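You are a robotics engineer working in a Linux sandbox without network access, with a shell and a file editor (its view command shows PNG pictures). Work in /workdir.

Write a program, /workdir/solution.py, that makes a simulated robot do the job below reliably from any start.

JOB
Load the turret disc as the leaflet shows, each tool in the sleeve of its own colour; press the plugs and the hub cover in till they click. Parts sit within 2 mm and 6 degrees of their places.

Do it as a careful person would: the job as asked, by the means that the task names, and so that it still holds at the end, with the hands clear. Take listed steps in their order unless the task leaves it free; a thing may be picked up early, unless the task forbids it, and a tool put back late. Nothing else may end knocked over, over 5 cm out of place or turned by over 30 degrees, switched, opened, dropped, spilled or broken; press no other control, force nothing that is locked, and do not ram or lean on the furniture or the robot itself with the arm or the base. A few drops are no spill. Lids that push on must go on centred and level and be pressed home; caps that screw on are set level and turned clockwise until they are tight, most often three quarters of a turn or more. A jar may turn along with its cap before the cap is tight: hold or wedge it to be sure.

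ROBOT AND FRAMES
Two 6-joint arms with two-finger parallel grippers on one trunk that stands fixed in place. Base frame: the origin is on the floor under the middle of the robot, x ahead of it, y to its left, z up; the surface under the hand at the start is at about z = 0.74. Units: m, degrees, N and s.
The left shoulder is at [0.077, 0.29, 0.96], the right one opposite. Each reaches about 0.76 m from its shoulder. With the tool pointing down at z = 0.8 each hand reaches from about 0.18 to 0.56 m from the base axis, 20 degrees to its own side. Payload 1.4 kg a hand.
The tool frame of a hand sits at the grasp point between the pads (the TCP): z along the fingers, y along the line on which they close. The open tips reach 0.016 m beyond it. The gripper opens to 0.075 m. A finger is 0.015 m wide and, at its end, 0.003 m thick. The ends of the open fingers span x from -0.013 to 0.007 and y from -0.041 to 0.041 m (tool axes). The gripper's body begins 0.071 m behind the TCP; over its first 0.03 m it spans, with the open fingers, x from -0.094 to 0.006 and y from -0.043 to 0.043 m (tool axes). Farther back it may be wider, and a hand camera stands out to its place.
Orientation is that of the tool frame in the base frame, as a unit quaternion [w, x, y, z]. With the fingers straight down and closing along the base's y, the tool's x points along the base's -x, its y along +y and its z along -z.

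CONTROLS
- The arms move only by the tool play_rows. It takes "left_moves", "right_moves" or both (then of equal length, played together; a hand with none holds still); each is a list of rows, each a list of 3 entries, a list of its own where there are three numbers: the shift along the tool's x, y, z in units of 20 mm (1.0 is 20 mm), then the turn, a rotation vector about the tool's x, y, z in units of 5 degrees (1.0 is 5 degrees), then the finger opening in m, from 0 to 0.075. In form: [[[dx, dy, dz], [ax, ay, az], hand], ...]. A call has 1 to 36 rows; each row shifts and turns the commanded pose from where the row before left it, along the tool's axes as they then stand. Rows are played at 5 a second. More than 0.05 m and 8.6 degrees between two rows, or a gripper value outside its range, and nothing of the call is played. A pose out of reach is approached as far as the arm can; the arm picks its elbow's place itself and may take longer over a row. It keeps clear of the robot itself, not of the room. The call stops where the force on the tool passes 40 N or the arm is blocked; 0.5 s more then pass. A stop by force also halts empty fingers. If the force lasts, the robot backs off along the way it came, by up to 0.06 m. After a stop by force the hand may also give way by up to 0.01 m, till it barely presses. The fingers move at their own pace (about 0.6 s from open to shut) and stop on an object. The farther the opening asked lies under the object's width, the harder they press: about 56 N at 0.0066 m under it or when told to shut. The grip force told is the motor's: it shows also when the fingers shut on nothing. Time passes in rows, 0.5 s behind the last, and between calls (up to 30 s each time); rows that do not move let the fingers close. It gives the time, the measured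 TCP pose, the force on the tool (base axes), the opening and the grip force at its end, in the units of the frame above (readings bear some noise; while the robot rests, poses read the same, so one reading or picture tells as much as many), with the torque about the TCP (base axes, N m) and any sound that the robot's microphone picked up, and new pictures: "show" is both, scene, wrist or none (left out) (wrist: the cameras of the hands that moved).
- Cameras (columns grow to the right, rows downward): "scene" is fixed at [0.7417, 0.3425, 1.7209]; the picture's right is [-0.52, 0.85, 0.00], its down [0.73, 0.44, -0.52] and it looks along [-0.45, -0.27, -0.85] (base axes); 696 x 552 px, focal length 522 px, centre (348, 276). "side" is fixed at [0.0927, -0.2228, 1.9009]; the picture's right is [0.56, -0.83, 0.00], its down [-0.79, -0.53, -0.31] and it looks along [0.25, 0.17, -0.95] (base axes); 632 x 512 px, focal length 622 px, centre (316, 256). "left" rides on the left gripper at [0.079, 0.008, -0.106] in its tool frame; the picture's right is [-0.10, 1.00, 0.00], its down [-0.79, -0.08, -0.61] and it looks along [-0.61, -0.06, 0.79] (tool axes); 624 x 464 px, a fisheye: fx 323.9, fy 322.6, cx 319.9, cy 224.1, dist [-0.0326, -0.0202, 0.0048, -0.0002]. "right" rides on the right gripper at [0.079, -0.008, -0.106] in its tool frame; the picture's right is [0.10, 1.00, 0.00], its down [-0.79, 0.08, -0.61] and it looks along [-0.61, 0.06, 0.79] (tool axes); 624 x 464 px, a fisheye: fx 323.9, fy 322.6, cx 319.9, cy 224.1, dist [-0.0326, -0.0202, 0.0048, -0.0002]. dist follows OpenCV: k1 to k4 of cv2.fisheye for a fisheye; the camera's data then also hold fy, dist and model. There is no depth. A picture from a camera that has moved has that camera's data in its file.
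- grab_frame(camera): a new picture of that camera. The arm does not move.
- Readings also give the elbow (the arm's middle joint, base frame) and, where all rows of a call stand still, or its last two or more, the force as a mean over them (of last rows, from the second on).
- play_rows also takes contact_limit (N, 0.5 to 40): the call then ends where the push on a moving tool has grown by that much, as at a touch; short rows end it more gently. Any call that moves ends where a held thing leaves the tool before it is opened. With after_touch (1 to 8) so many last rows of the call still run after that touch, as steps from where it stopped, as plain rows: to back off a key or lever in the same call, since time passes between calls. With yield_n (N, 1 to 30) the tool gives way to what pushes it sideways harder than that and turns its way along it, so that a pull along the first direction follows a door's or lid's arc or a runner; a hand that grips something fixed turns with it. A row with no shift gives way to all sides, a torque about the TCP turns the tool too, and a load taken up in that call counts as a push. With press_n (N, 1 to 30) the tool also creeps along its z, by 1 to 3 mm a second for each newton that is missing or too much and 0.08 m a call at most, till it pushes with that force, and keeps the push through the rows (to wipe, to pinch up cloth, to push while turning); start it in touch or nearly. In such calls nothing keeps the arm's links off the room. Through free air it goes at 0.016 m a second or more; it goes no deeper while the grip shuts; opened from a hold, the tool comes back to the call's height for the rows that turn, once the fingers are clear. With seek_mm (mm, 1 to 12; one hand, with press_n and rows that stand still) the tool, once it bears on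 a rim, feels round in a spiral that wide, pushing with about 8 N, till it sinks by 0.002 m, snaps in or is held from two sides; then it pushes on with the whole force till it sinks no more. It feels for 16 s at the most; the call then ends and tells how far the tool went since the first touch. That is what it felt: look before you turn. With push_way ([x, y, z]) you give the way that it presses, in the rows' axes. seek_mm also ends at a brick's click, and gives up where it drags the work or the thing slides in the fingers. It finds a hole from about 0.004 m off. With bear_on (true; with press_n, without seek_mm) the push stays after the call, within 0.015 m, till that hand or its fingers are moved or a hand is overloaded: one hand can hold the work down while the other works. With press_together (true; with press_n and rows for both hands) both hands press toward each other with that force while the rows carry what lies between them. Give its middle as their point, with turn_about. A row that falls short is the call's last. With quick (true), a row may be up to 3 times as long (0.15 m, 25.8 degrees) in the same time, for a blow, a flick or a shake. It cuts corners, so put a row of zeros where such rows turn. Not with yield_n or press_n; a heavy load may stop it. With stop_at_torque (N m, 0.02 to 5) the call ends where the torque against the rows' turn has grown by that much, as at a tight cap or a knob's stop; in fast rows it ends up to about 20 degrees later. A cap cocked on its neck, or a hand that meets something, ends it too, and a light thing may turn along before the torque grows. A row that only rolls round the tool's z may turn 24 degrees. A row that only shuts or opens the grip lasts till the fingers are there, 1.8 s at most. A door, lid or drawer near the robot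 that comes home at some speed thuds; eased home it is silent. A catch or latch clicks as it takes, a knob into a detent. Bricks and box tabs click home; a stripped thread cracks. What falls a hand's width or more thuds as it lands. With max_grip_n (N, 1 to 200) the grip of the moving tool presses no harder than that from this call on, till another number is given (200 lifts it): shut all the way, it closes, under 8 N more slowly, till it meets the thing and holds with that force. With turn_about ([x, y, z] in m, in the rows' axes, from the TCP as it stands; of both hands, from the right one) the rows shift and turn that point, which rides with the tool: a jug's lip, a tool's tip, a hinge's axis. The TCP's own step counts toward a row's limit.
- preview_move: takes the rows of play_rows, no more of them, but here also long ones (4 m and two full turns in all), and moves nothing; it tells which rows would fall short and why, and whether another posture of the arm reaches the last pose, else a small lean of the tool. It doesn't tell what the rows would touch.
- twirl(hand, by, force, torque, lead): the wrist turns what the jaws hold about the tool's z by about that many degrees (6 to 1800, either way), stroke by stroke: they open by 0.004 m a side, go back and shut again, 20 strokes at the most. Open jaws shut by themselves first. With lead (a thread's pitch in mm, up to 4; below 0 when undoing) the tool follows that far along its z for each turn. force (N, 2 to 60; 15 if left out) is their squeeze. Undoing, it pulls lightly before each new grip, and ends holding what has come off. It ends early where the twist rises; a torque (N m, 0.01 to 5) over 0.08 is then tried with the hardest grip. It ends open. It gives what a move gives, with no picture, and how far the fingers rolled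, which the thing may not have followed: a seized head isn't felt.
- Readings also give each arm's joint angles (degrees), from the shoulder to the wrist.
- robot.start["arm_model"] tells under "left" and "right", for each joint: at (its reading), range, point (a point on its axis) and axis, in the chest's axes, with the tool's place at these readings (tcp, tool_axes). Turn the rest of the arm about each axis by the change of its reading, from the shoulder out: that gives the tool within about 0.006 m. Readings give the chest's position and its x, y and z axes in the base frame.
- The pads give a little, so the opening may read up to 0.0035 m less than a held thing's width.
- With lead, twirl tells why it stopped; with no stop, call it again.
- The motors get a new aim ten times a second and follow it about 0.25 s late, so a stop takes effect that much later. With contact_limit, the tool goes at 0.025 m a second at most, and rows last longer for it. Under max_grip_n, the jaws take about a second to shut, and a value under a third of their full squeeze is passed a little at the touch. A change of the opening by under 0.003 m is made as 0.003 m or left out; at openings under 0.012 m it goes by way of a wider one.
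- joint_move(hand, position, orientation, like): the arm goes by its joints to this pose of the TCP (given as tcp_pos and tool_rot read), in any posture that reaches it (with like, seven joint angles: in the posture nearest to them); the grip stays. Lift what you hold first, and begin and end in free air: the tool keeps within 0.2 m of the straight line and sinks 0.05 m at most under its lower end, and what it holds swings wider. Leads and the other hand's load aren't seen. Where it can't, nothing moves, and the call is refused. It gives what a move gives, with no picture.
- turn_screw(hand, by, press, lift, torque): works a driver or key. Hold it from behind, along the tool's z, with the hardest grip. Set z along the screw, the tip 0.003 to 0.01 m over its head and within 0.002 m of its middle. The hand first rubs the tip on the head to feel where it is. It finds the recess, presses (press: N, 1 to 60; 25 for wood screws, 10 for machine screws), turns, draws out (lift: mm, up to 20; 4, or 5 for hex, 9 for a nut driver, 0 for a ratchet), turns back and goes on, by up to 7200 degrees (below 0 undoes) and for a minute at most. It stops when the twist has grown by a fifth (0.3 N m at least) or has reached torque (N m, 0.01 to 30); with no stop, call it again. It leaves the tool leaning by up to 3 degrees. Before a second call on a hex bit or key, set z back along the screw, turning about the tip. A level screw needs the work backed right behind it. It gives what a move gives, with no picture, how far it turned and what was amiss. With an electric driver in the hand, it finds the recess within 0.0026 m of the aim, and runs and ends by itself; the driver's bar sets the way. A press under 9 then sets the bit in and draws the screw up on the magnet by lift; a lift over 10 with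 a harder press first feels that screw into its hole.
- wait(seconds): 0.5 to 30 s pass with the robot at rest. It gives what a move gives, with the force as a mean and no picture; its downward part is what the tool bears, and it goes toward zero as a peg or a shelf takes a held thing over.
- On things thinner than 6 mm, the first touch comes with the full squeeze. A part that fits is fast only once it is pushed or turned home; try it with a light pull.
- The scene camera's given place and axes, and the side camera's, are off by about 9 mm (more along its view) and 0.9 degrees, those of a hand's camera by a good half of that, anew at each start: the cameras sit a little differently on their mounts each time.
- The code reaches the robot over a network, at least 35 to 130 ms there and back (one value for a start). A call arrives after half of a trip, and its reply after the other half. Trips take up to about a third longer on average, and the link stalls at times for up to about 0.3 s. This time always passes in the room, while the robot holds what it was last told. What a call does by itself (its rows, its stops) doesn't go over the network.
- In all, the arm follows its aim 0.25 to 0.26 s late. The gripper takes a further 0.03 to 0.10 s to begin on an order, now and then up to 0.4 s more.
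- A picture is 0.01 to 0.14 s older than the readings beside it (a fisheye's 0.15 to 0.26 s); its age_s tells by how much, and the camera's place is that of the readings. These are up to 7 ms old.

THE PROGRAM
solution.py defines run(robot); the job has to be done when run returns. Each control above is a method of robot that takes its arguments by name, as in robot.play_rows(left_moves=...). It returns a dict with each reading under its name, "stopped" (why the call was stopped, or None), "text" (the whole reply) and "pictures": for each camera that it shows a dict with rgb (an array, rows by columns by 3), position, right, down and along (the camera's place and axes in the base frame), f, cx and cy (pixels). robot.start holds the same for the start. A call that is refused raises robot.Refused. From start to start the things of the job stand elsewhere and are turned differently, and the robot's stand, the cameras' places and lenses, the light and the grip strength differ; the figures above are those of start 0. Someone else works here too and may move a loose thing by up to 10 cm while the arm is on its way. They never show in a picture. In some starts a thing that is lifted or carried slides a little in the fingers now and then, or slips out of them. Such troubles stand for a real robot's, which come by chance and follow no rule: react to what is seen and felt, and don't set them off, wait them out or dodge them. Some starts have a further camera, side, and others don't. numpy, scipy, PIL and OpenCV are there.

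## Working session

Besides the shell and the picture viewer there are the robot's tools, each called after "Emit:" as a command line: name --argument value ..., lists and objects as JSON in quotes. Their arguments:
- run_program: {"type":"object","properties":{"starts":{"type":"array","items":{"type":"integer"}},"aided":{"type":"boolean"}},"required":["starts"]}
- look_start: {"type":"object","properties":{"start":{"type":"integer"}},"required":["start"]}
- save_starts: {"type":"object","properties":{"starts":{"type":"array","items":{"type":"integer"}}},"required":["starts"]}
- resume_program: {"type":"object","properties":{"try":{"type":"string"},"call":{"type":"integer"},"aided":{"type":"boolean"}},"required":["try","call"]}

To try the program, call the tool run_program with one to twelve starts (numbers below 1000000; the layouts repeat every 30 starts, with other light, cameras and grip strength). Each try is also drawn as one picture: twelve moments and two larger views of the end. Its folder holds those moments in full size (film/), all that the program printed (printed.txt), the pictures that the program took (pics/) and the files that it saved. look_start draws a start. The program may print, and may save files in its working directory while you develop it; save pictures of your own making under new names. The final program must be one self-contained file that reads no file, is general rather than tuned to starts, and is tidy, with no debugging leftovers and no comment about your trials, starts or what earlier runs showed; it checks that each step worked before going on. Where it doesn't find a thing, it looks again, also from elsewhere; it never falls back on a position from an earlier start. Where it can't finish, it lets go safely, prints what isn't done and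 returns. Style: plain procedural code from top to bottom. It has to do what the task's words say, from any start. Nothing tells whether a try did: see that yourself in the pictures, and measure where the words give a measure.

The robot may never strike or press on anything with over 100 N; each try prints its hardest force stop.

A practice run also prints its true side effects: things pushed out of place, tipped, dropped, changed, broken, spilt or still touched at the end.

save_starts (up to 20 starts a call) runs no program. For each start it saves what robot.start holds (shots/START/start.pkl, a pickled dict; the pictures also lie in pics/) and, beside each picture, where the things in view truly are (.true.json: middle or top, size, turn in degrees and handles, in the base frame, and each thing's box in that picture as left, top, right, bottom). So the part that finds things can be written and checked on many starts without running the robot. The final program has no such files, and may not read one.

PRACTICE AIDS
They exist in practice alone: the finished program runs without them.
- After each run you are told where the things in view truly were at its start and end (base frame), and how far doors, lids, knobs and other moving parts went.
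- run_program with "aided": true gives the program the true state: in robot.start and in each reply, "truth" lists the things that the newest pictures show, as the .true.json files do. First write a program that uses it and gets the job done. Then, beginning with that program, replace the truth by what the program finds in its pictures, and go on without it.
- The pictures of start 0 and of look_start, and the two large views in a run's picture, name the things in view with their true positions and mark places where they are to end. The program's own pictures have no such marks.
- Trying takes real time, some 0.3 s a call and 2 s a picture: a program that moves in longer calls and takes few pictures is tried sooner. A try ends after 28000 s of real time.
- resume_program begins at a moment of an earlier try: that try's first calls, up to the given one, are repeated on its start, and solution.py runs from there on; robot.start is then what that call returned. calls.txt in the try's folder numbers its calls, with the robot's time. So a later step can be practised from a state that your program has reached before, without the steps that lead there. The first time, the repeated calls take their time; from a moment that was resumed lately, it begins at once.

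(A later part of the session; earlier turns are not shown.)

```bash
cd /workdir; ls runs/004_start0 runs/004_start0/*/; cut -c1-600 runs/004_start0/printed.txt; cat runs/004_start0/calls.txt | cut -c1-200
```

```text
runs/004_start0:
calls.txt
film
film.png
pics
printed.txt
solution.py

runs/004_start0/film/:
00_0s.png
01_6s.png
02_6s.png
03_13s.png
04_13s.png
05_19s.png
06_19s.png
07_25s.png
08_25s.png
09_32s.png
10_32s.png
11_32s.png

runs/004_start0/pics/:
000_left.json
000_left.png
000_right.json
000_right.png
000_scene.json
000_scene.png
000_side.json
000_side.png
001_left.json
001_left.png
002_right.json
002_right.png
003_right.json
003_right.png
005_right.json
005_right.png
006_right.json
006_right.png
007_right.json
007_right.png
008_right.json
008_right.png
010_right.json
010_right.png
011_right.json
011_right.png
012_right.json
012_right.png
014_right.json
014_right.png
015_right.json
015_right.png
016_left.json
016_left.png
018_left.json
018_left.png
019_left.json
019_left.png
020_left.json
020_left.png
020_scene.json
020_scene.png
/workdir/runs/004_start0 ['.link', 'solution.py', 'printed.txt', 'pics'] 3.13.15 (main, Aug  5 2026, 12:25:43) [GCC 15.3.0] True 2
['Refused', 'start']
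[{'name': 'tool holder', 'centre': [0.206, 0.378, 0.775], 'size': [0.044, 0.044, 0.07], 'yaw': 22.0, 'tilt': 0, 'foot_top_z': [0.74, 0.81]}, {'name': 'red reducing sleeve', 'centre': [0.309, -0.335, 0.758], 'size': [0.032, 0.032, 0.036], 'yaw': 128.0, 'tilt': 0, 'foot_top_z': [0.74, 0.776]}, {'name': 'spotting drill', 'centre': [0.44, -0.458, 0.786], 'size': [0.01, 0.01, 0.085], 'yaw': -90.0, 'tilt': 0, 'foot_top_z': [0.744, 0.829]}, {'name': 'tool holder', 'centre': [0.303, 0.087, 0.775], 'size': [0.044, 0.044, 0.07], 'yaw': -164.0, 'tilt': 0, 'foot_top_z': [0.74, 0.81]}, {'name': 'blue reduc
left [0.3, 0.35, 0.98] err [ 1.1  0.  -0.6] [ 0.34  0.11 -0.23] [-1.2, -1.1, -0.2] None 2.6 1.76
time: 2.6
left_tcp_pos: [0.3011, 0.35, 0.9794]
left_tool_rot: [-0.001, 0.002, 1.0, 0.003]
left_force: [-1.2, -1.1, -0.2]
left_mean force: [-1.92, -0.94, -0.83]
left_moment: [0.04, 0.0, 0.0]
left_width: 0.075
left_gripper_force: 0.2
left_joint angles: [-9.7, 3.8, 0.0, 100.9, 75.4, 90.4, -9.8]
left_elbow: [0.0969, 0.306, 1.2231]
right_tcp_pos: [0.2937, -0.1593, 1.0175]
right_tool_rot: [-0.001, 0.001, 1.0, 0.001]
right_force: [-0.2, -0.1, 0.0]
right_mean force: [-0.35, -0.03, 0.08]
right_moment: [0.02, -0.04, 0.0]
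right_width: 0.075
right_gripper_force: 0.0
right_joint angles: [26.8, 9.1, 0.0, 86.2, 84.7, 89.8, 26.9]
right_elbow: [0.1149, -0.2722, 1.2211]
left joints allow a turn about the tool's z of: [110.0, -130.0]
chest position: [0.0, -0.0001, 0.96]
chest axes: [[1.0, 0.0, 0.0], [0.0, 1.0, 0.0], [0.0, 0.0, 1.0]]
dict_keys(['stopped', 'text', 'time', 'left_tcp_pos', 'left_tool_rot', 'left_force', 'left_mean force', 'left_moment', 'left_width', 'left_gripper_force', 'left_joint angles', 'left_elbow', 'right_tcp_pos', 'right_tool_rot', 'right_force', 'right_mean force', 'right_moment', 'right_width', 'right_gripper_force', 'right_joint angles', 'right_elbow', "left joints allow a turn about the tool's z of", 'chest position', 'chest axes', 'truth', 'pictures'])
right [0.36, -0.05, 0.9] err [ 1.1 -1.2  1. ] [ 0.23  0.23 -0.11] [-2.2, -1.4, -0.3] None 4.8 1.52
right [0.36, -0.05, 0.86] err [0.9 2.2 1.8] [ 0.46 -0.11 -0.11] [-0.1, 0.3, 1.3] None 6.2 1.2
right [0.36, -0.05, 0.86] err [-0.3  1.5 -1.3] [ 0.11  0.   -0.11] [1.2, 0.8, -0.8] None 7.8 1.26
right [0.36, -0.05, 0.86] err [-0.5  1.1 -1.2] [ 0.    0.11 -0.11] [-0.3, -0.3, 0.1] None 9.2 1.15
right [0.46, -0.05, 0.93] err [-23.2  -0.6 -14.7] [ 0.11 -0.34 -0.23] [-10.4, -5.5, -3.5] None 10.6 1.19
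right [0.46, -0.05, 0.98] err [-22.3   0.5 -18.9] [ 0.06  0.09 -0.22] [-0.1, -0.4, 0.1] None 12.6 1.43
right [0.46, 0.05, 0.98] err [-23.4  -0.4 -14.7] [ 0.47 -0.13  0.01] [-3.2, -2.6, -1.9] None 14.4 1.24
right [0.4, -0.2, 0.95] err [-23.2   0.3 -18.4] [-0.23 -0.11 -0.34] [1.2, -0.2, -0.2] None 17.3 1.72
right [0.4, -0.35, 0.9] err [-23.5  -1.1 -16.3] [-0.46 -0.34 -0.11] [-3.8, 0.5, 1.5] None 19.5 1.58
right [0.3, -0.335, 0.83] err [-22.8  -2.8 -16.6] [-0.46  0.11 -0.11] [2.2, -0.6, -1.1] None 21.5 1.38
right [0.25, -0.335, 0.83] err [-21.6  -1.7 -17.5] [-0.46  0.11 -0.23] [2.3, 0.1, -0.7] None 22.9 1.23
left [0.24, 0.28, 0.86] err [-0.1  0.1  0.3] [ 0.11  0.23 -0.34] [0.6, 0.2, 0.0] None 25.1 1.51
left [0.3, 0.087, 0.86] err [-0.5 -3.   1.2] [-0.34  0.23 -0.34] [-1.3, 1.1, 0.1] None 27.5 1.67
left [0.45, 0.227, 0.86] err [ 2.  -2.4 -0.7] [ 0.   -0.11 -0.11] [-2.9, 0.1, 0.2] None 29.9 1.61
left [0.52, 0.227, 0.86] err [ 2.3 -2.4  2.8] [ 0.   -0.23 -0.23] [6.6, -1.0, 2.0] None 31.5 1.59
[{'name': 'tool holder', 'centre': [0.206, 0.378, 0.775], 'size': [0.044, 0.044, 0.07], 'yaw': 22.0, 'tilt': 0, 'foot_top_z': [0.74, 0.81]}, {'name': 'red reducing sleeve', 'centre': [0.309, -0.335, 0.758], 'size': [0.032, 0.032, 0.036], 'yaw': 128.0, 'tilt': 0, 'foot_top_z': [0.74, 0.776]}, {'name': 'spotting drill', 'centre': [0.44, -0.458, 0.786], 'size': [0.01, 0.01, 0.085], 'yaw': -90.0, 'tilt': 0, 'foot_top_z': [0.744, 0.829]}, {'name': 'tool holder', 'centre': [0.303, 0.087, 0.775], 'size': [0.044, 0.044, 0.07], 'yaw': -164.0, 'tilt': 0, 'foot_top_z': [0.74, 0.81]}, {'name': 'blue reduc
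1 2.6 s play_rows
2 4.8 s play_rows
3 6.2 s play_rows
4 7.8 s play_rows
5 9.2 s play_rows
6 10.6 s play_rows
7 12.6 s play_rows
8 14.4 s play_rows
9 17.3 s play_rows
10 19.5 s play_rows
11 21.5 s play_rows
12 22.9 s play_rows
13 25.1 s play_rows
14 27.5 s play_rows
15 29.9 s play_rows
16 31.5 s play_rows
```

View /workdir/runs/004_start0/film.png

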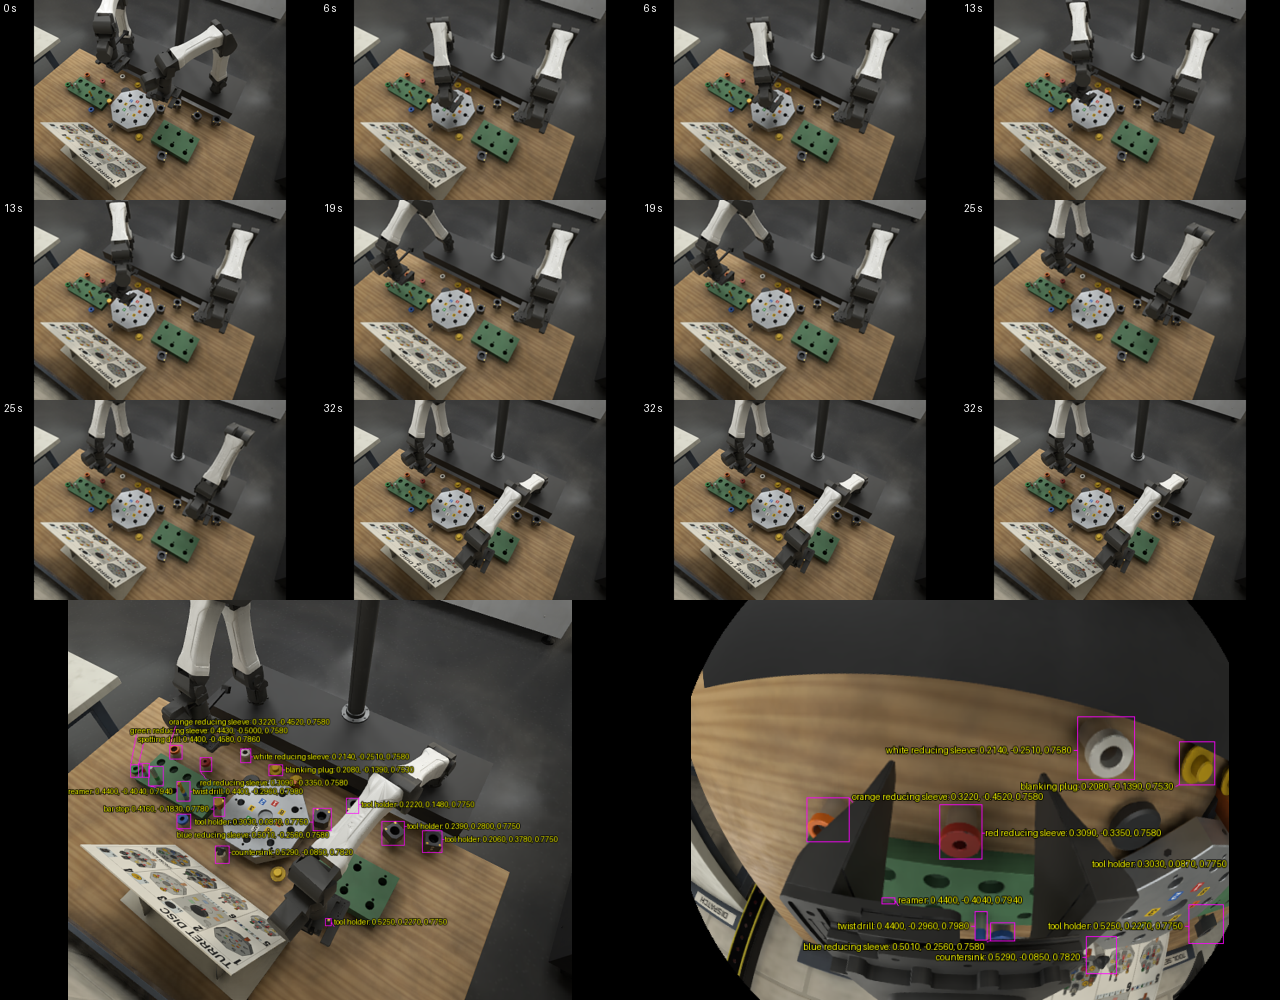

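```bash
cd /workdir; cat > mont.py <<'E'
import sys
from PIL import Image, ImageDraw
def mont(files,out,cols=3,scale=1.0,crop=None,labels=None):
    ims=[f if isinstance(f,Image.Image) else Image.open(f).convert('RGB') for f in files]
    if crop: ims=[i.crop(crop) for i in ims]
    if scale!=1: ims=[i.resize((int(i.width*scale),int(i.height*scale)),Image.LANCZOS) for i in ims]
    W=max(i.width for i in ims);H=max(i.height for i in ims)
    o=Image.new('RGB',(W*min(cols,len(ims)),H*((len(ims)+cols-1)//cols)))
    d=ImageDraw.Draw(o)
    for k,im in enumerate(ims):
        o.paste(im,((k%cols)*W,(k//cols)*H))
        l=labels[k] if labels else (files[k].split('/')[-1] if isinstance(files[k],str) else '')
        d.text(((k%cols)*W+3,(k//cols)*H+3),str(l),fill=(255,255,0))
    o.save(out)
if __name__=='__main__':
    cols=int(sys.argv[1]);scale=float(sys.argv[2]);crop=eval(sys.argv[3])
    mont(sys.argv[4:],'v/m.png',cols,scale,crop)
E
P=runs/004_start0/pics; python3 mont.py 2 1.5 None $P/003_right.png $P/006_right.png $P/008_right.png $P/012_right.png; cp v/m.png v/a.png;  python3 mont.py 2 1.5 None $P/016_left.png $P/018_left.png $P/019_left.png $P/014_right.png
```

```text
(no output)
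```

View /workdir/v/a.png

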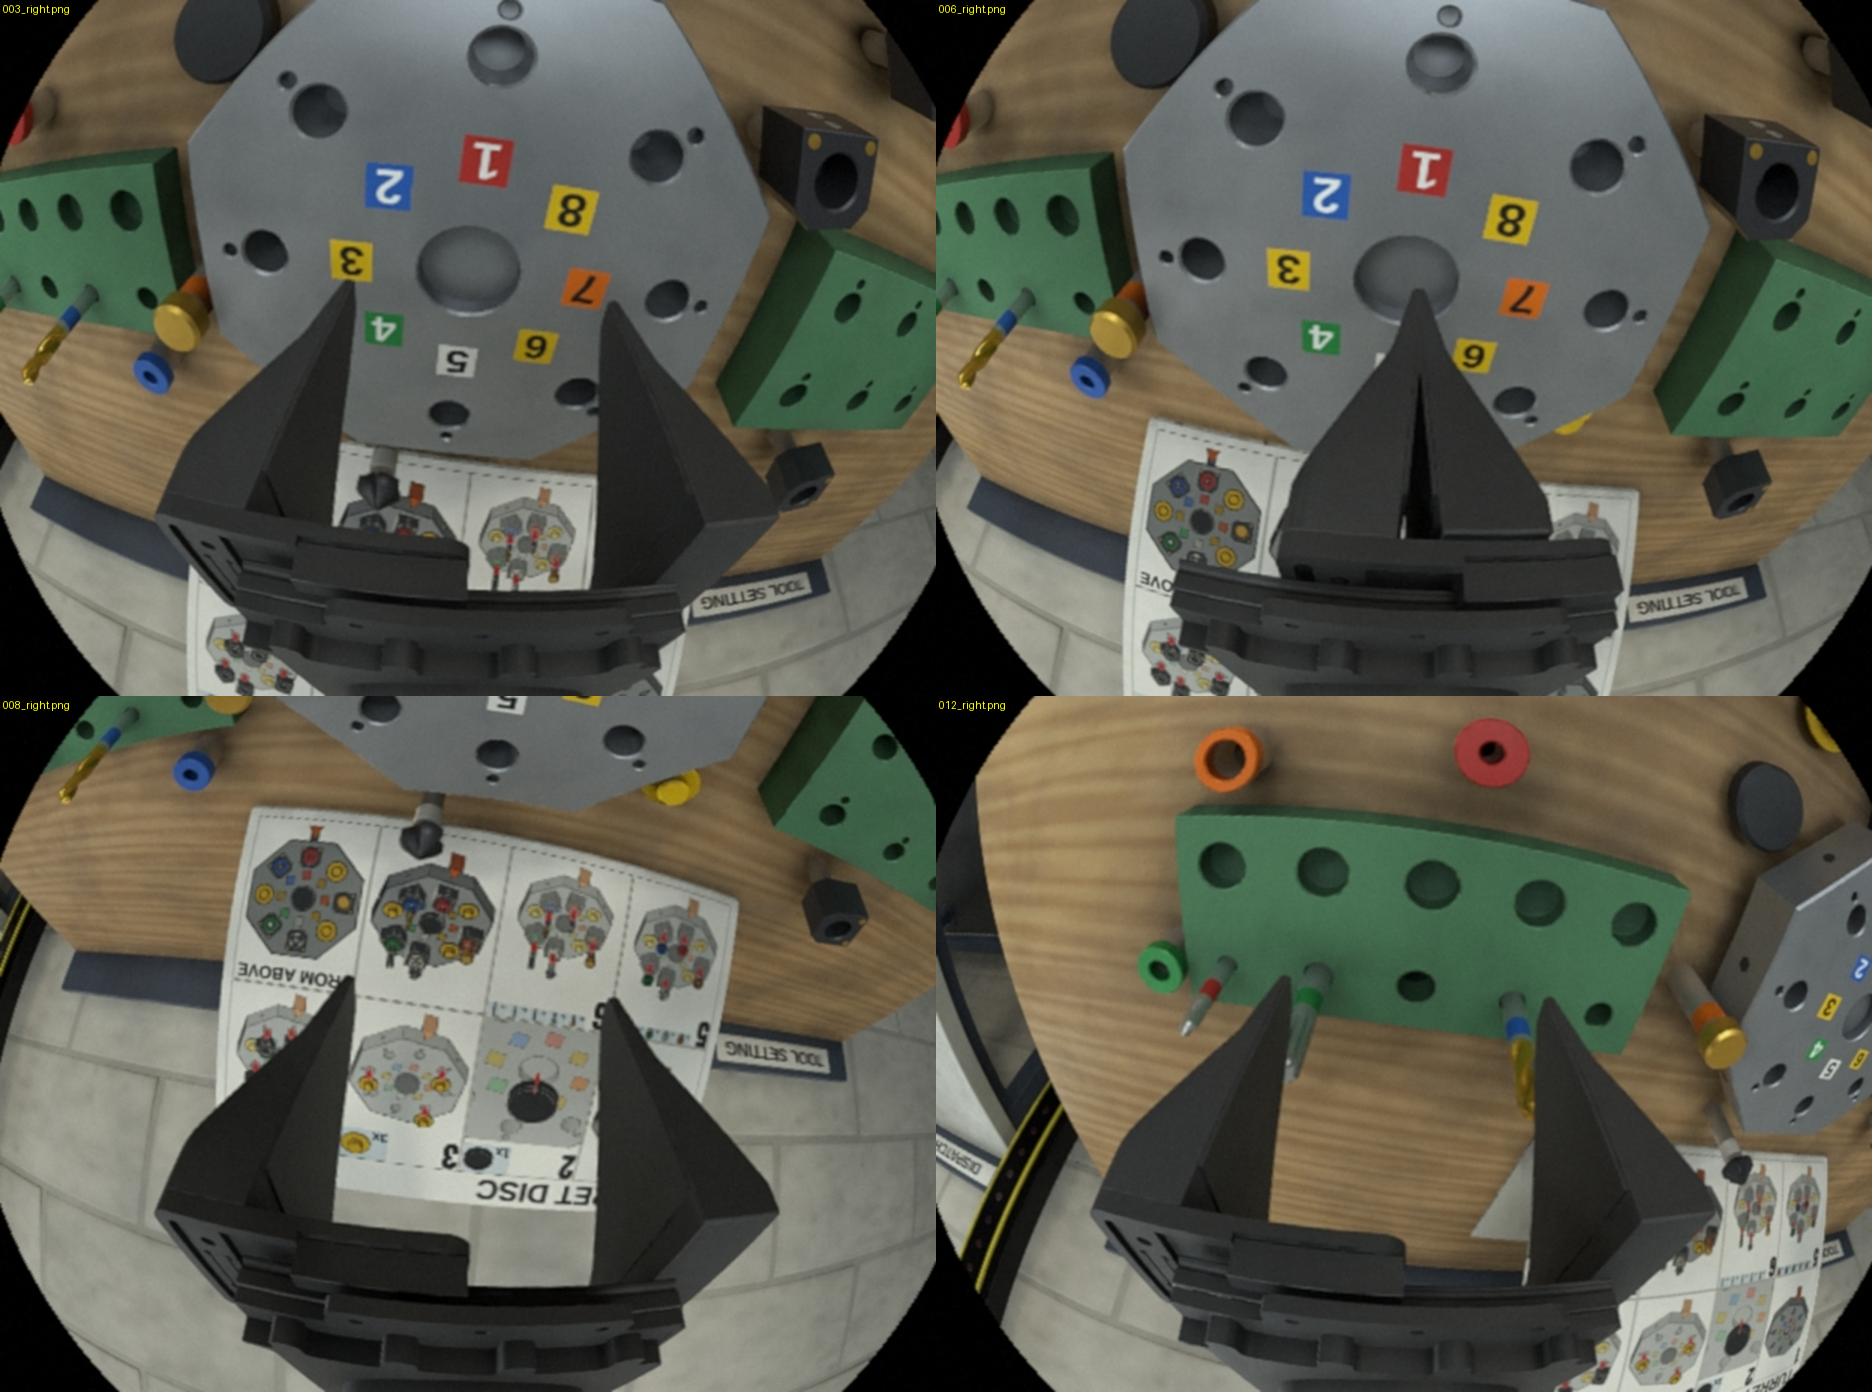

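View /workdir/v/m.png

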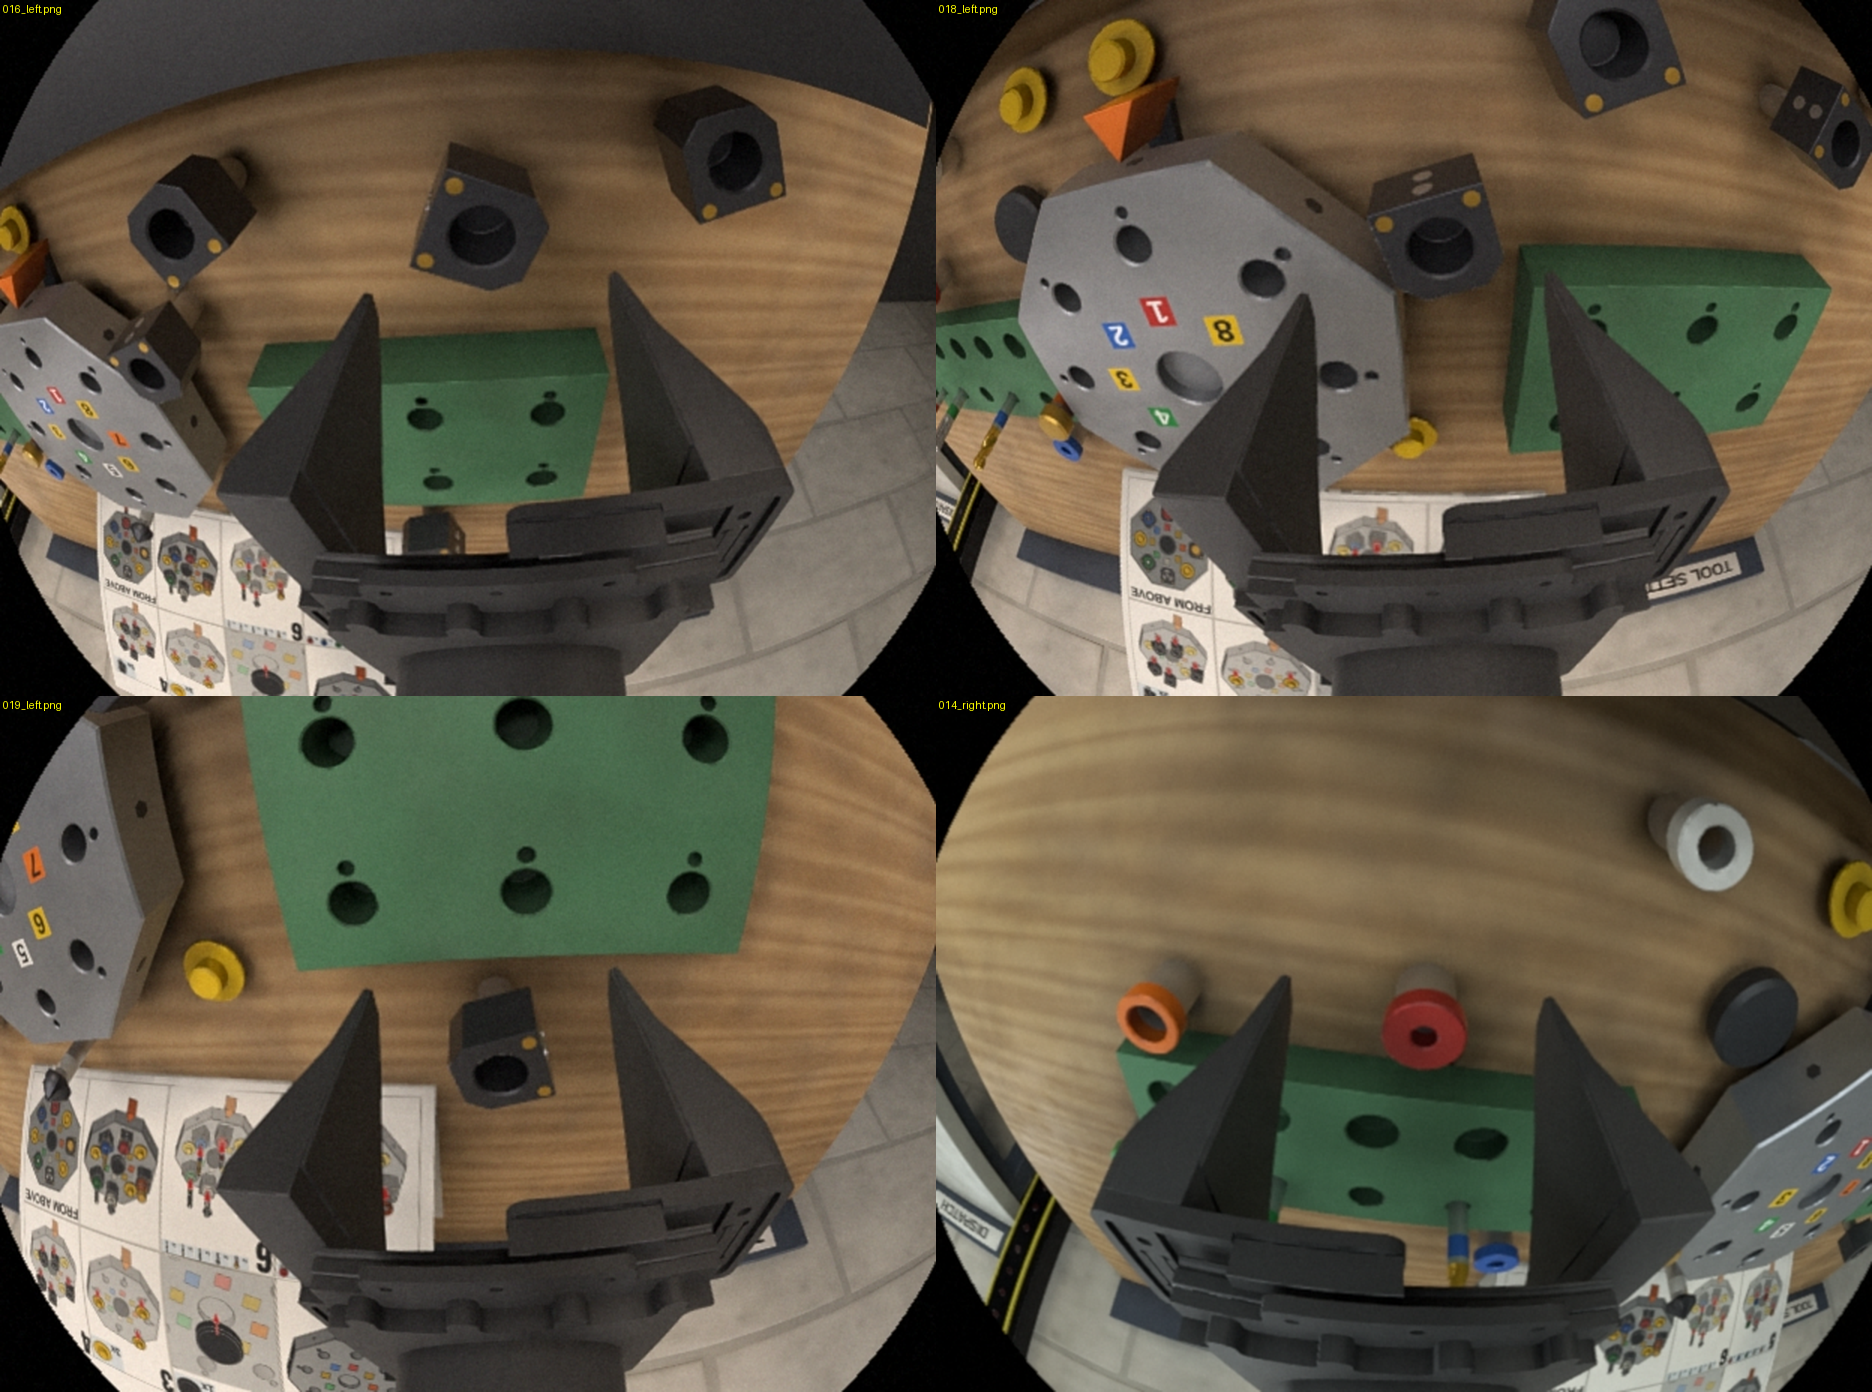

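```bash
cd /workdir; which gcc cc g++ clang tcc rustc; python3 -c "
import pkgutil; print([m.name for m in pkgutil.iter_modules() if 'site-packages' in str(m.module_finder)])"; lscpu | egrep 'Model name|Flags' | cut -c1-900; df -h /workdir | tail -1; cat > /tmp/a.py <<'E'
import pickle, numpy as np
from scipy.spatial.transform import Rotation as Rot
np.set_printoptions(precision=4,suppress=True,linewidth=200)
for i in range(0,30,3):
    s=pickle.load(open(f'shots/{i}/start.pkl','rb'))
    for h in ('left','right'):
        q=s[h+'_tool_rot'];R=Rot.from_quat([q[1],q[2],q[3],q[0]]).as_matrix();p=s['pictures'][h]
        print(i,h,R.T@(p['position']-s[h+'_tcp_pos']),R.T@p['along'],R.T@p['right'],p['f'],p['fy'],p['cx'],p['cy'],p['dist'],p['rgb'].shape)
E
python3 /tmp/a.py; python3 mont.py 5 0.6 None shots/{1,2,3,5,7,8,9,12,17,19}/pics/000_left.png shots/{1,2,3,5,7,8,9,12,17,19}/pics/000_right.png
```

```text
['OpenGL', 'PIL', 'absl', 'etils', 'fsspec', 'glfw', 'importlib_resources', 'mujoco', 'numpy', 'scipy', 'typing_extensions', 'zipp']
/dev/vda        252G  1.6G   80G   2% /
0 left [ 0.0797  0.0077 -0.1058] [-0.6099 -0.063   0.7899] [-0.0983  0.9951  0.0035] 323.9 322.6 319.9 224.1 [-0.0326 -0.0202  0.0048 -0.0002] (464, 624, 3)
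0 right [ 0.0799 -0.0079 -0.1064] [-0.6103  0.0589  0.79  ] [0.0979 0.9952 0.0014] 323.9 322.6 319.9 224.1 [-0.0326 -0.0202  0.0048 -0.0002] (464, 624, 3)
3 left [ 0.0791  0.0081 -0.1058] [-0.61   -0.0599  0.7902] [-0.0976  0.9952  0.0001] 323.9 322.6 319.9 224.1 [-0.0326 -0.0202  0.0048 -0.0002] (464, 624, 3)
3 right [ 0.0791 -0.0075 -0.1068] [-0.6095  0.0588  0.7906] [0.0964 0.9954 0.0004] 323.9 322.6 319.9 224.1 [-0.0326 -0.0202  0.0048 -0.0002] (464, 624, 3)
6 left [ 0.0796  0.0082 -0.1055] [-0.6081 -0.0601  0.7916] [-0.0952  0.9954  0.0024] 323.9 322.6 319.9 224.1 [-0.0326 -0.0202  0.0048 -0.0002] (464, 624, 3)
6 right [ 0.079  -0.0073 -0.1067] [-0.609   0.0601  0.791 ] [0.1006 0.995  0.0019] 323.9 322.6 319.9 224.1 [-0.0326 -0.0202  0.0048 -0.0002] (464, 624, 3)
9 left [ 0.0804  0.0075 -0.1056] [-0.6108 -0.0586  0.7898] [-0.0969  0.9953 -0.0011] 323.9 322.6 319.9 224.1 [-0.0326 -0.0202  0.0048 -0.0002] (464, 624, 3)
9 right [ 0.0803 -0.0072 -0.1063] [-0.6107  0.0587  0.7897] [0.096  0.9955 0.0002] 323.9 322.6 319.9 224.1 [-0.0326 -0.0202  0.0048 -0.0002] (464, 624, 3)
12 left [ 0.0798  0.0079 -0.1057] [-0.6118 -0.0586  0.7888] [-0.0958  0.9954 -0.0005] 323.9 322.6 319.9 224.1 [-0.0326 -0.0202  0.0048 -0.0002] (464, 624, 3)
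12 right [ 0.0792 -0.0076 -0.1063] [-0.6101  0.0595  0.79  ] [0.0979 0.9952 0.0007] 323.9 322.6 319.9 224.1 [-0.0326 -0.0202  0.0048 -0.0002] (464, 624, 3)
15 left [ 0.0796  0.0082 -0.1055] [-0.6097 -0.0595  0.7904] [-0.0963  0.9953  0.0005] 323.9 322.6 319.9 224.1 [-0.0326 -0.0202  0.0048 -0.0002] (464, 624, 3)
15 right [ 0.0789 -0.0077 -0.1065] [-0.6084  0.06    0.7914] [0.0995 0.995  0.0009] 323.9 322.6 319.9 224.1 [-0.0326 -0.0202  0.0048 -0.0002] (464, 624, 3)
18 left [ 0.0795  0.007  -0.1058] [-0.6085 -0.0587  0.7913] [-0.0982  0.9952 -0.0017] 323.9 322.6 319.9 224.1 [-0.0326 -0.0202  0.0048 -0.0002] (464, 624, 3)
18 right [ 0.0795 -0.0085 -0.1064] [-0.6091  0.0582  0.7909] [0.0964 0.9954 0.0011] 323.9 322.6 319.9 224.1 [-0.0326 -0.0202  0.0048 -0.0002] (464, 624, 3)
21 left [ 0.0794  0.008  -0.1054] [-0.6103 -0.0589  0.79  ] [-0.0956  0.9954  0.0003] 323.9 322.6 319.9 224.1 [-0.0326 -0.0202  0.0048 -0.0002] (464, 624, 3)
21 right [ 0.0788 -0.0075 -0.1062] [-0.6099  0.0586  0.7904] [0.0984 0.9952 0.002 ] 323.9 322.6 319.9 224.1 [-0.0326 -0.0202  0.0048 -0.0002] (464, 624, 3)
24 left [ 0.0795  0.0085 -0.1057] [-0.6101 -0.0621  0.7899] [-0.0985  0.9952  0.0022] 323.9 322.6 319.9 224.1 [-0.0326 -0.0202  0.0048 -0.0002] (464, 624, 3)
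24 right [ 0.0792 -0.0073 -0.1064] [-0.6093  0.0589  0.7908] [0.0968 0.9953 0.0004] 323.9 322.6 319.9 224.1 [-0.0326 -0.0202  0.0048 -0.0002] (464, 624, 3)
27 left [ 0.0795  0.0081 -0.1059] [-0.6098 -0.0605  0.7902] [-0.0981  0.9951  0.0005] 323.9 322.6 319.9 224.1 [-0.0326 -0.0202  0.0048 -0.0002] (464, 624, 3)
27 right [ 0.0789 -0.0073 -0.1054] [-0.6096  0.0588  0.7905] [0.0969 0.9953 0.0006] 323.9 322.6 319.9 224.1 [-0.0326 -0.0202  0.0048 -0.0002] (464, 624, 3)which: no gcc in (/usr/local/sbin:/usr/local/bin:/usr/sbin:/usr/bin:/sbin:/bin)
which: no cc in (/usr/local/sbin:/usr/local/bin:/usr/sbin:/usr/bin:/sbin:/bin)
which: no g++ in (/usr/local/sbin:/usr/local/bin:/usr/sbin:/usr/bin:/sbin:/bin)
which: no clang in (/usr/local/sbin:/usr/local/bin:/usr/sbin:/usr/bin:/sbin:/bin)
which: no tcc in (/usr/local/sbin:/usr/local/bin:/usr/sbin:/usr/bin:/sbin:/bin)
which: no rustc in (/usr/local/sbin:/usr/local/bin:/usr/sbin:/usr/bin:/sbin:/bin)
bash: lscpu: command not found
```

View /workdir/v/m.png

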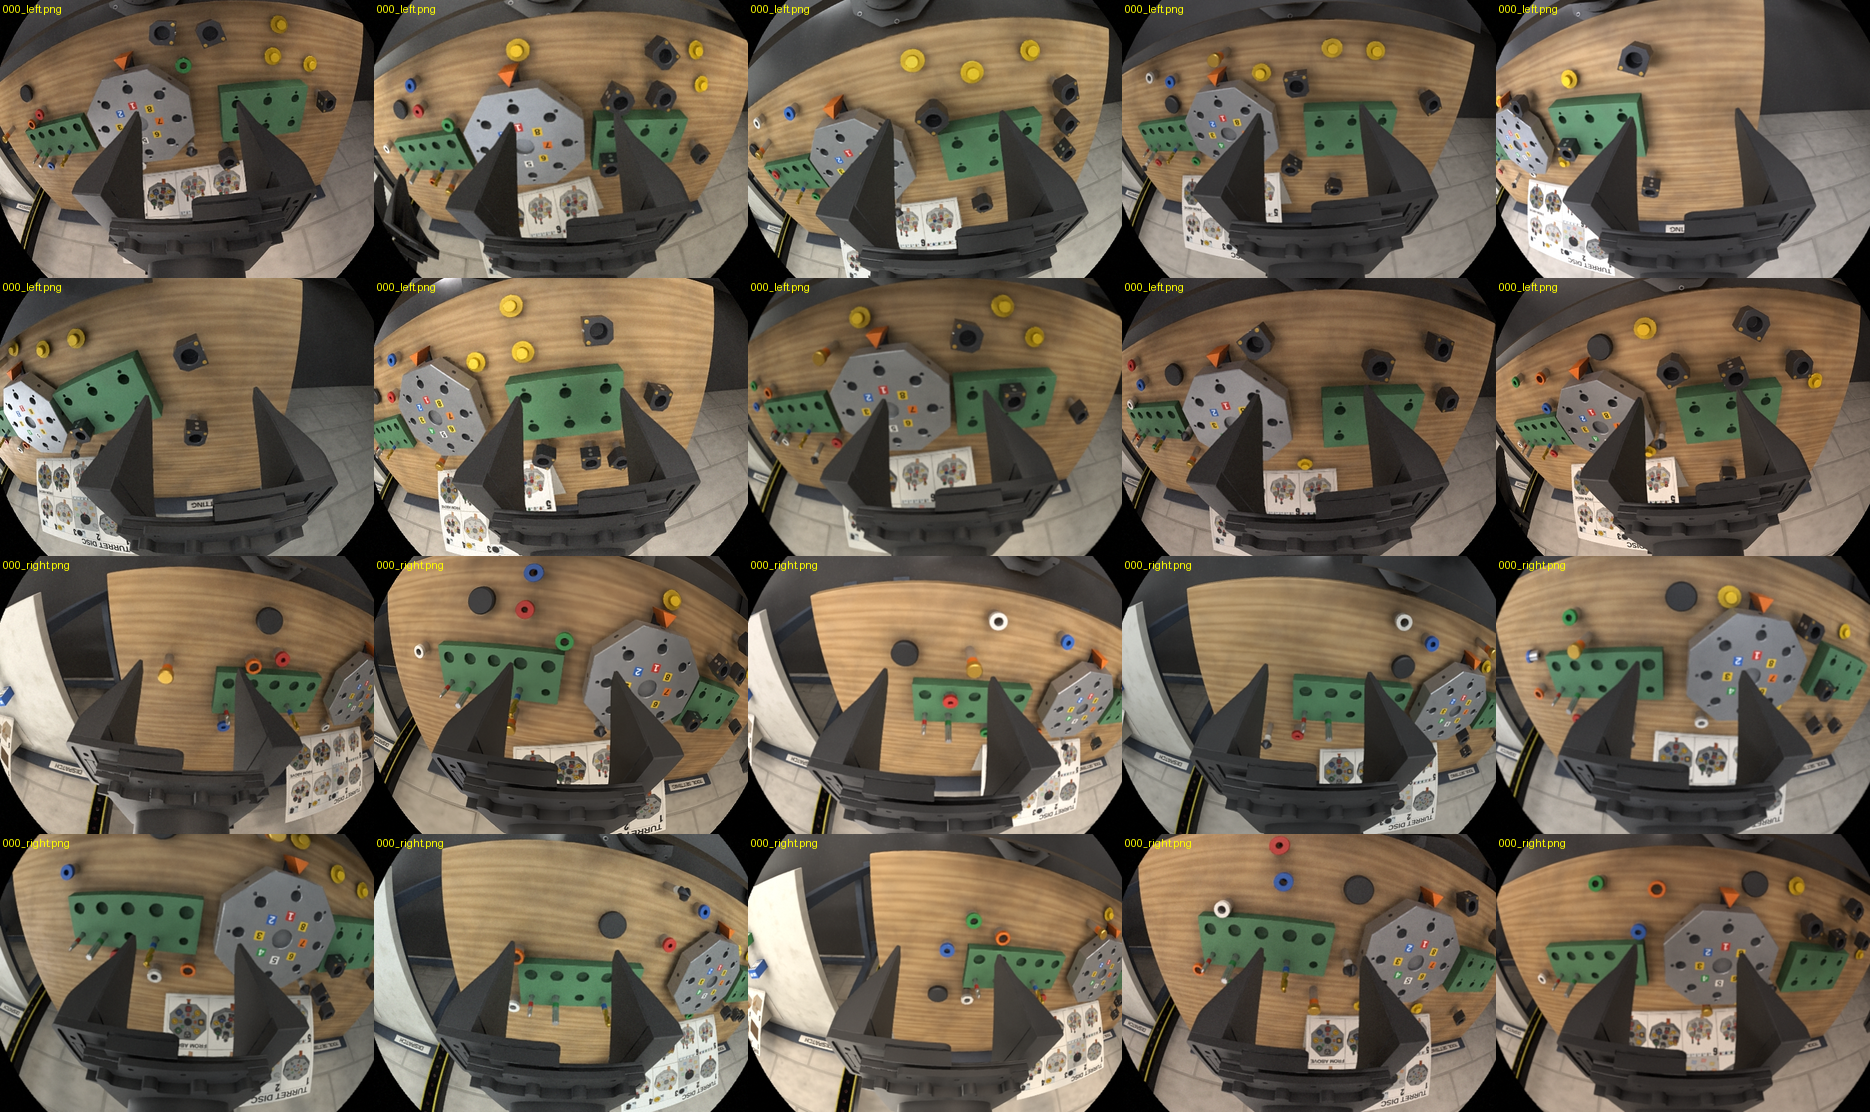

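```bash
cd /workdir; cat > rb.py <<'E'
import numpy as np, os, sys, time, pickle
from scipy.spatial.transform import Rotation as Rot
np.set_printoptions(precision=4,suppress=True,linewidth=200)
def R_of(q): return Rot.from_quat([q[1],q[2],q[3],q[0]]).as_matrix()
DOWN=np.diag([-1.,1.,-1.])
def Rz(d): return Rot.from_euler('z',d,degrees=True).as_matrix()
def Ry(d): return Rot.from_euler('y',d,degrees=True).as_matrix()
def Rx(d): return Rot.from_euler('x',d,degrees=True).as_matrix()
def rows_to(p0,R0,p1,R1,w,step=0.03,ang=7):
    rv=Rot.from_matrix(R0.T@R1).as_rotvec()
    n=int(max(1,np.ceil(np.linalg.norm(p1-p0)/step),np.ceil(np.degrees(np.linalg.norm(rv))/ang)))
    rows=[];R=R0
    for i in range(n):
        rows.append([list(R.T@(p1-p0)/n/0.02),list(np.degrees(rv)/n/5),w]); R=R@Rot.from_rotvec(rv/n).as_matrix()
    return rows
STD=('time','chest','left_','right_','left joints','right joints')
def extra(r): return ' | '.join(l for l in r['text'].split('\n') if not l.startswith(STD))
class Log:
    def __init__(s,robot):
        s.r=robot; s.start=robot.start; s.Refused=robot.Refused; s.f=open('log.pkl','wb'); s.n=0; s.dump('start',{},robot.start)
    def dump(s,name,kw,r):
        import cv2
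        q=dict(r); q['pictures']={c:{**{k:v for k,v in p.items() if k!='rgb'},'png':cv2.imencode('.png',p['rgb'])[1]} for c,p in r.get('pictures',{}).items()}
        pickle.dump((name,kw,q),s.f); s.f.flush()
    def __getattr__(s,name):
        def f(**kw):
            r=getattr(s.r,name)(**kw); s.n+=1; s.dump(name,kw,r); return r
        return f
def load(path):
    import cv2
    out=[]
    with open(path+'/log.pkl','rb') as f:
        while True:
            try: n,kw,r=pickle.load(f)
            except EOFError: break
            for p in r['pictures'].values(): p['rgb']=cv2.imdecode(p.pop('png'),cv2.IMREAD_COLOR)
            out.append((n,kw,r))
    return out
class Arms:
    def __init__(s,robot):
        s.r=robot; st=robot.start
        s.cmd={h:(np.array(st[h+'_tcp_pos']),R_of(st[h+'_tool_rot'])) for h in('left','right')}
        s.w={h:st[h+'_width'] for h in s.cmd}
    def go(s,h,p,R=None,w=None,show='none',still=2,step=0.03,quiet=False,**kw):
        p=np.array(p,float); R=s.cmd[h][1] if R is None else R; w=s.w[h] if w is None else w
        rows=rows_to(*s.cmd[h],p,R,w,step)
        r=s.r.play_rows(**{h+'_moves':rows+[[[0,0,0],[0,0,0],w]]*still},show=show,**kw)
        s.cmd[h]=(p,R); s.w[h]=w
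        if not quiet: s.say(h,r)
        return r
    def say(s,h,r):
        p,R=s.cmd[h]
        print(s.r.n,h,p,'err',np.round((np.array(r[h+'_tcp_pos'])-p)*1000,1),np.round(np.degrees(Rot.from_matrix(R_of(r[h+'_tool_rot'])@R.T).as_rotvec()),2),r[h+'_force'],r[h+'_width'],r[h+'_gripper_force'],r['stopped'],r['time'],extra(r))
E
cat > solution.py <<'E'
import sys; sys.path.insert(0,'/workdir')
from rb import *
def run(robot):
    robot=Log(robot); A=Arms(robot); go=A.go
    go('left',[0.3,0.35,0.98],DOWN)
    p=np.array([0.36,-0.05,0.90])
    go('right',p,DOWN)
    for k in range(3): A.say('right',robot.wait(seconds=1))
    for k in range(3): go('right',p)
    for ax in range(3):
        for k in list(range(1,7))+list(range(5,-1,-1)):
            d=np.zeros(3); d[ax]=k*0.001; go('right',p+d,still=0)
    print('descents')
    for k in range(3):
        for z in (0.89,0.88,0.87,0.86,0.9): go('right',[p[0],p[1],z],still=0,step=0.005)
    go('right',p,w=0.0); go('right',[0.46,-0.05,0.93],w=0.075)
    r=robot.preview_move(right_moves=[[[-20,0,0],[0,0,0],0.075]]); print(r['text'],r.keys())
    r=robot.grab_frame(camera='right'); print(r['text'],r.keys())
E
```

```text
(no output)
```

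Emit:
run_program --starts '[0]'

```text
start 0: the program ran to its end; ended at 67 s after 63 calls; force stops 0; side effects: none; picture: runs/005_start0/film.png
truly, at the start (base frame, m): tool holder middle [0.206, 0.378, 0.775], turned 22.0 degrees; red reducing sleeve middle [0.309, -0.335, 0.758], turned 128.0 degrees; spotting drill middle [0.44, -0.458, 0.786], turned -90.0 degrees; tool holder middle [0.303, 0.087, 0.775], turned -164.0 degrees; blue reducing sleeve middle [0.501, -0.256, 0.758], turned -49.0 degrees; twist drill middle [0.44, -0.296, 0.798], turned -90.0 degrees; tool holder middle [0.222, 0.148, 0.775], turned 26.0 degrees; green reducing sleeve middle [0.443, -0.5, 0.758], turned -2.0 degrees; reamer middle [0.44, -0.404, 0.794], turned -90.0 degrees; tool holder middle [0.239, 0.28, 0.775], turned -114.0 degrees; white reducing sleeve middle [0.214, -0.251, 0.758], turned -145.0 degrees; countersink middle [0.529, -0.085, 0.782], turned -177.0 degrees; tool holder middle [0.525, 0.227, 0.775], turned 104.0 degrees; orange reducing sleeve middle [0.322, -0.452, 0.758], turned 24.0 degrees; bar stop middle [0.416, -0.183, 0.778], turned 165.0 degrees; blanking plug middle [0.208, -0.139, 0.753], turned 153.0 degrees
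truly, at the end (base frame, m): tool holder middle [0.206, 0.378, 0.775], turned 22.0 degrees; red reducing sleeve middle [0.309, -0.335, 0.758], turned 128.0 degrees; spotting drill middle [0.44, -0.458, 0.786], turned -90.0 degrees; tool holder middle [0.303, 0.087, 0.775], turned -164.0 degrees; blue reducing sleeve middle [0.501, -0.256, 0.758], turned -49.0 degrees; twist drill middle [0.44, -0.296, 0.798], turned -90.0 degrees; tool holder middle [0.222, 0.148, 0.775], turned 26.0 degrees; green reducing sleeve middle [0.443, -0.5, 0.758], turned -2.0 degrees; reamer middle [0.44, -0.404, 0.794], turned -90.0 degrees; tool holder middle [0.239, 0.28, 0.775], turned -114.0 degrees; white reducing sleeve middle [0.214, -0.251, 0.758], turned -145.0 degrees; countersink middle [0.529, -0.085, 0.782], turned -177.0 degrees; tool holder middle [0.525, 0.227, 0.775], turned 104.0 degrees; orange reducing sleeve middle [0.322, -0.452, 0.758], turned 24.0 degrees; bar stop middle [0.416, -0.183, 0.778], turned 165.0 degrees; blanking plug middle [0.208, -0.139, 0.753], turned 153.0 degrees
ne 40.6 
43 right [ 0.36  -0.05   0.901] err [-0.8  0.2 -2.3] [ 0.    0.46 -0.11] [1.2, 1.9, 0.3] 0.075 0.0 None 41.4 
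44 right [ 0.36 -0.05  0.9 ] err [-1.1  0.5 -1.5] [ 0.    0.46 -0.11] [-3.2, -1.6, -0.4] 0.075 0.1 None 42.1 
descents
45 right [ 0.36 -0.05  0.89] err [-0.2  0.8  1.4] [ 0.34  0.11 -0.11] [1.2, 0.6, 1.0] 0.075 0.0 None 43.4 
46 right [ 0.36 -0.05  0.88] err [-0.2  1.4  2.6] [ 0.46 -0.11 -0.11] [1.3, 0.4, 1.2] 0.075 0.2 None 44.5 
47 right [ 0.36 -0.05  0.87] err [0.  1.1 3.2] [ 0.46 -0.11 -0.11] [1.8, 1.2, 0.8] 0.075 0.0 None 45.7 
48 right [ 0.36 -0.05  0.86] err [0.6 1.  3. ] [ 0.46 -0.11 -0.11] [-0.8, 0.6, 1.2] 0.075 0.1 None 46.9 
49 right [ 0.36 -0.05  0.9 ] err [-1.3  0.1 -3. ] [ 0.    0.57 -0.11] [-1.0, -0.7, -1.7] 0.075 0.0 None 49.3 
50 right [ 0.36 -0.05  0.89] err [0.6 1.2 1.4] [ 0.34  0.   -0.11] [0.4, 0.2, 0.3] 0.075 0.0 None 50.5 
51 right [ 0.36 -0.05  0.88] err [0.8 1.3 2.6] [ 0.34  0.   -0.11] [1.0, 0.6, 1.8] 0.075 0.0 None 51.7 
52 right [ 0.36 -0.05  0.87] err [0.4 1.  2.9] [ 0.34  0.   -0.11] [-0.8, -0.2, 0.3] 0.075 0.1 None 52.9 
53 right [ 0.36 -0.05  0.86] err [0.8 0.9 2.7] [ 0.46  0.   -0.23] [-5.1, -3.3, -0.6] 0.075 0.0 None 54.1 
54 right [ 0.36 -0.05  0.9 ] err [-1.1  0.1 -4.7] [-0.11  0.57 -0.11] [0.6, 0.2, -1.8] 0.075 0.1 None 56.5 
55 right [ 0.36 -0.05  0.89] err [ 0.   0.7 -0.3] [ 0.23  0.34 -0.11] [5.7, 3.3, 0.5] 0.075 0.1 None 57.7 
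56 right [ 0.36 -0.05  0.88] err [0.7 1.1 3. ] [ 0.46  0.   -0.11] [0.6, 0.2, 1.5] 0.075 0.0 None 58.9 
57 right [ 0.36 -0.05  0.87] err [0.  1.7 2.7] [ 0.46 -0.11  0.  ] [3.3, 1.7, 1.7] 0.075 0.0 None 60.1 
58 right [ 0.36 -0.05  0.86] err [0. 1. 2.] [ 0.34  0.   -0.11] [-2.7, -0.9, -0.1] 0.075 0.0 None 61.3 
59 right [ 0.36 -0.05  0.9 ] err [-0.6  0.  -4.2] [-0.11  0.46 -0.11] [-2.2, -0.8, -1.6] 0.075 0.0 None 63.7 
60 right [ 0.36 -0.05  0.9 ] err [-0.2 -0.4 -4.2] [-0.23  0.23 -0.11] [0.1, -0.1, -0.4] 0.0 42.9 None 65.5 
61 right [ 0.46 -0.05  0.93] err [-26.6   0.3  -8.2] [ 0.23 -0.57 -0.23] [-0.3, 0.6, -0.4] 0.075 0.1 None 66.9 right hand out of reach, approached as far as the arm can: row 4 (row 4: joint 4 at its end (1 is at the shoulder); short by 0.029 m and 0.0 degrees)
right hand would fall short: row 1 (row 1: joint 4 at its end (1 is at the shoulder); short by 0.397 m and 0.0 degrees; no clear posture reaches the last pose from here) dict_keys(['stopped', 'text', 'right hand would fall short', 'pictures'])
taken dict_keys(['stopped', 'text', 'taken', 'pictures'])
```

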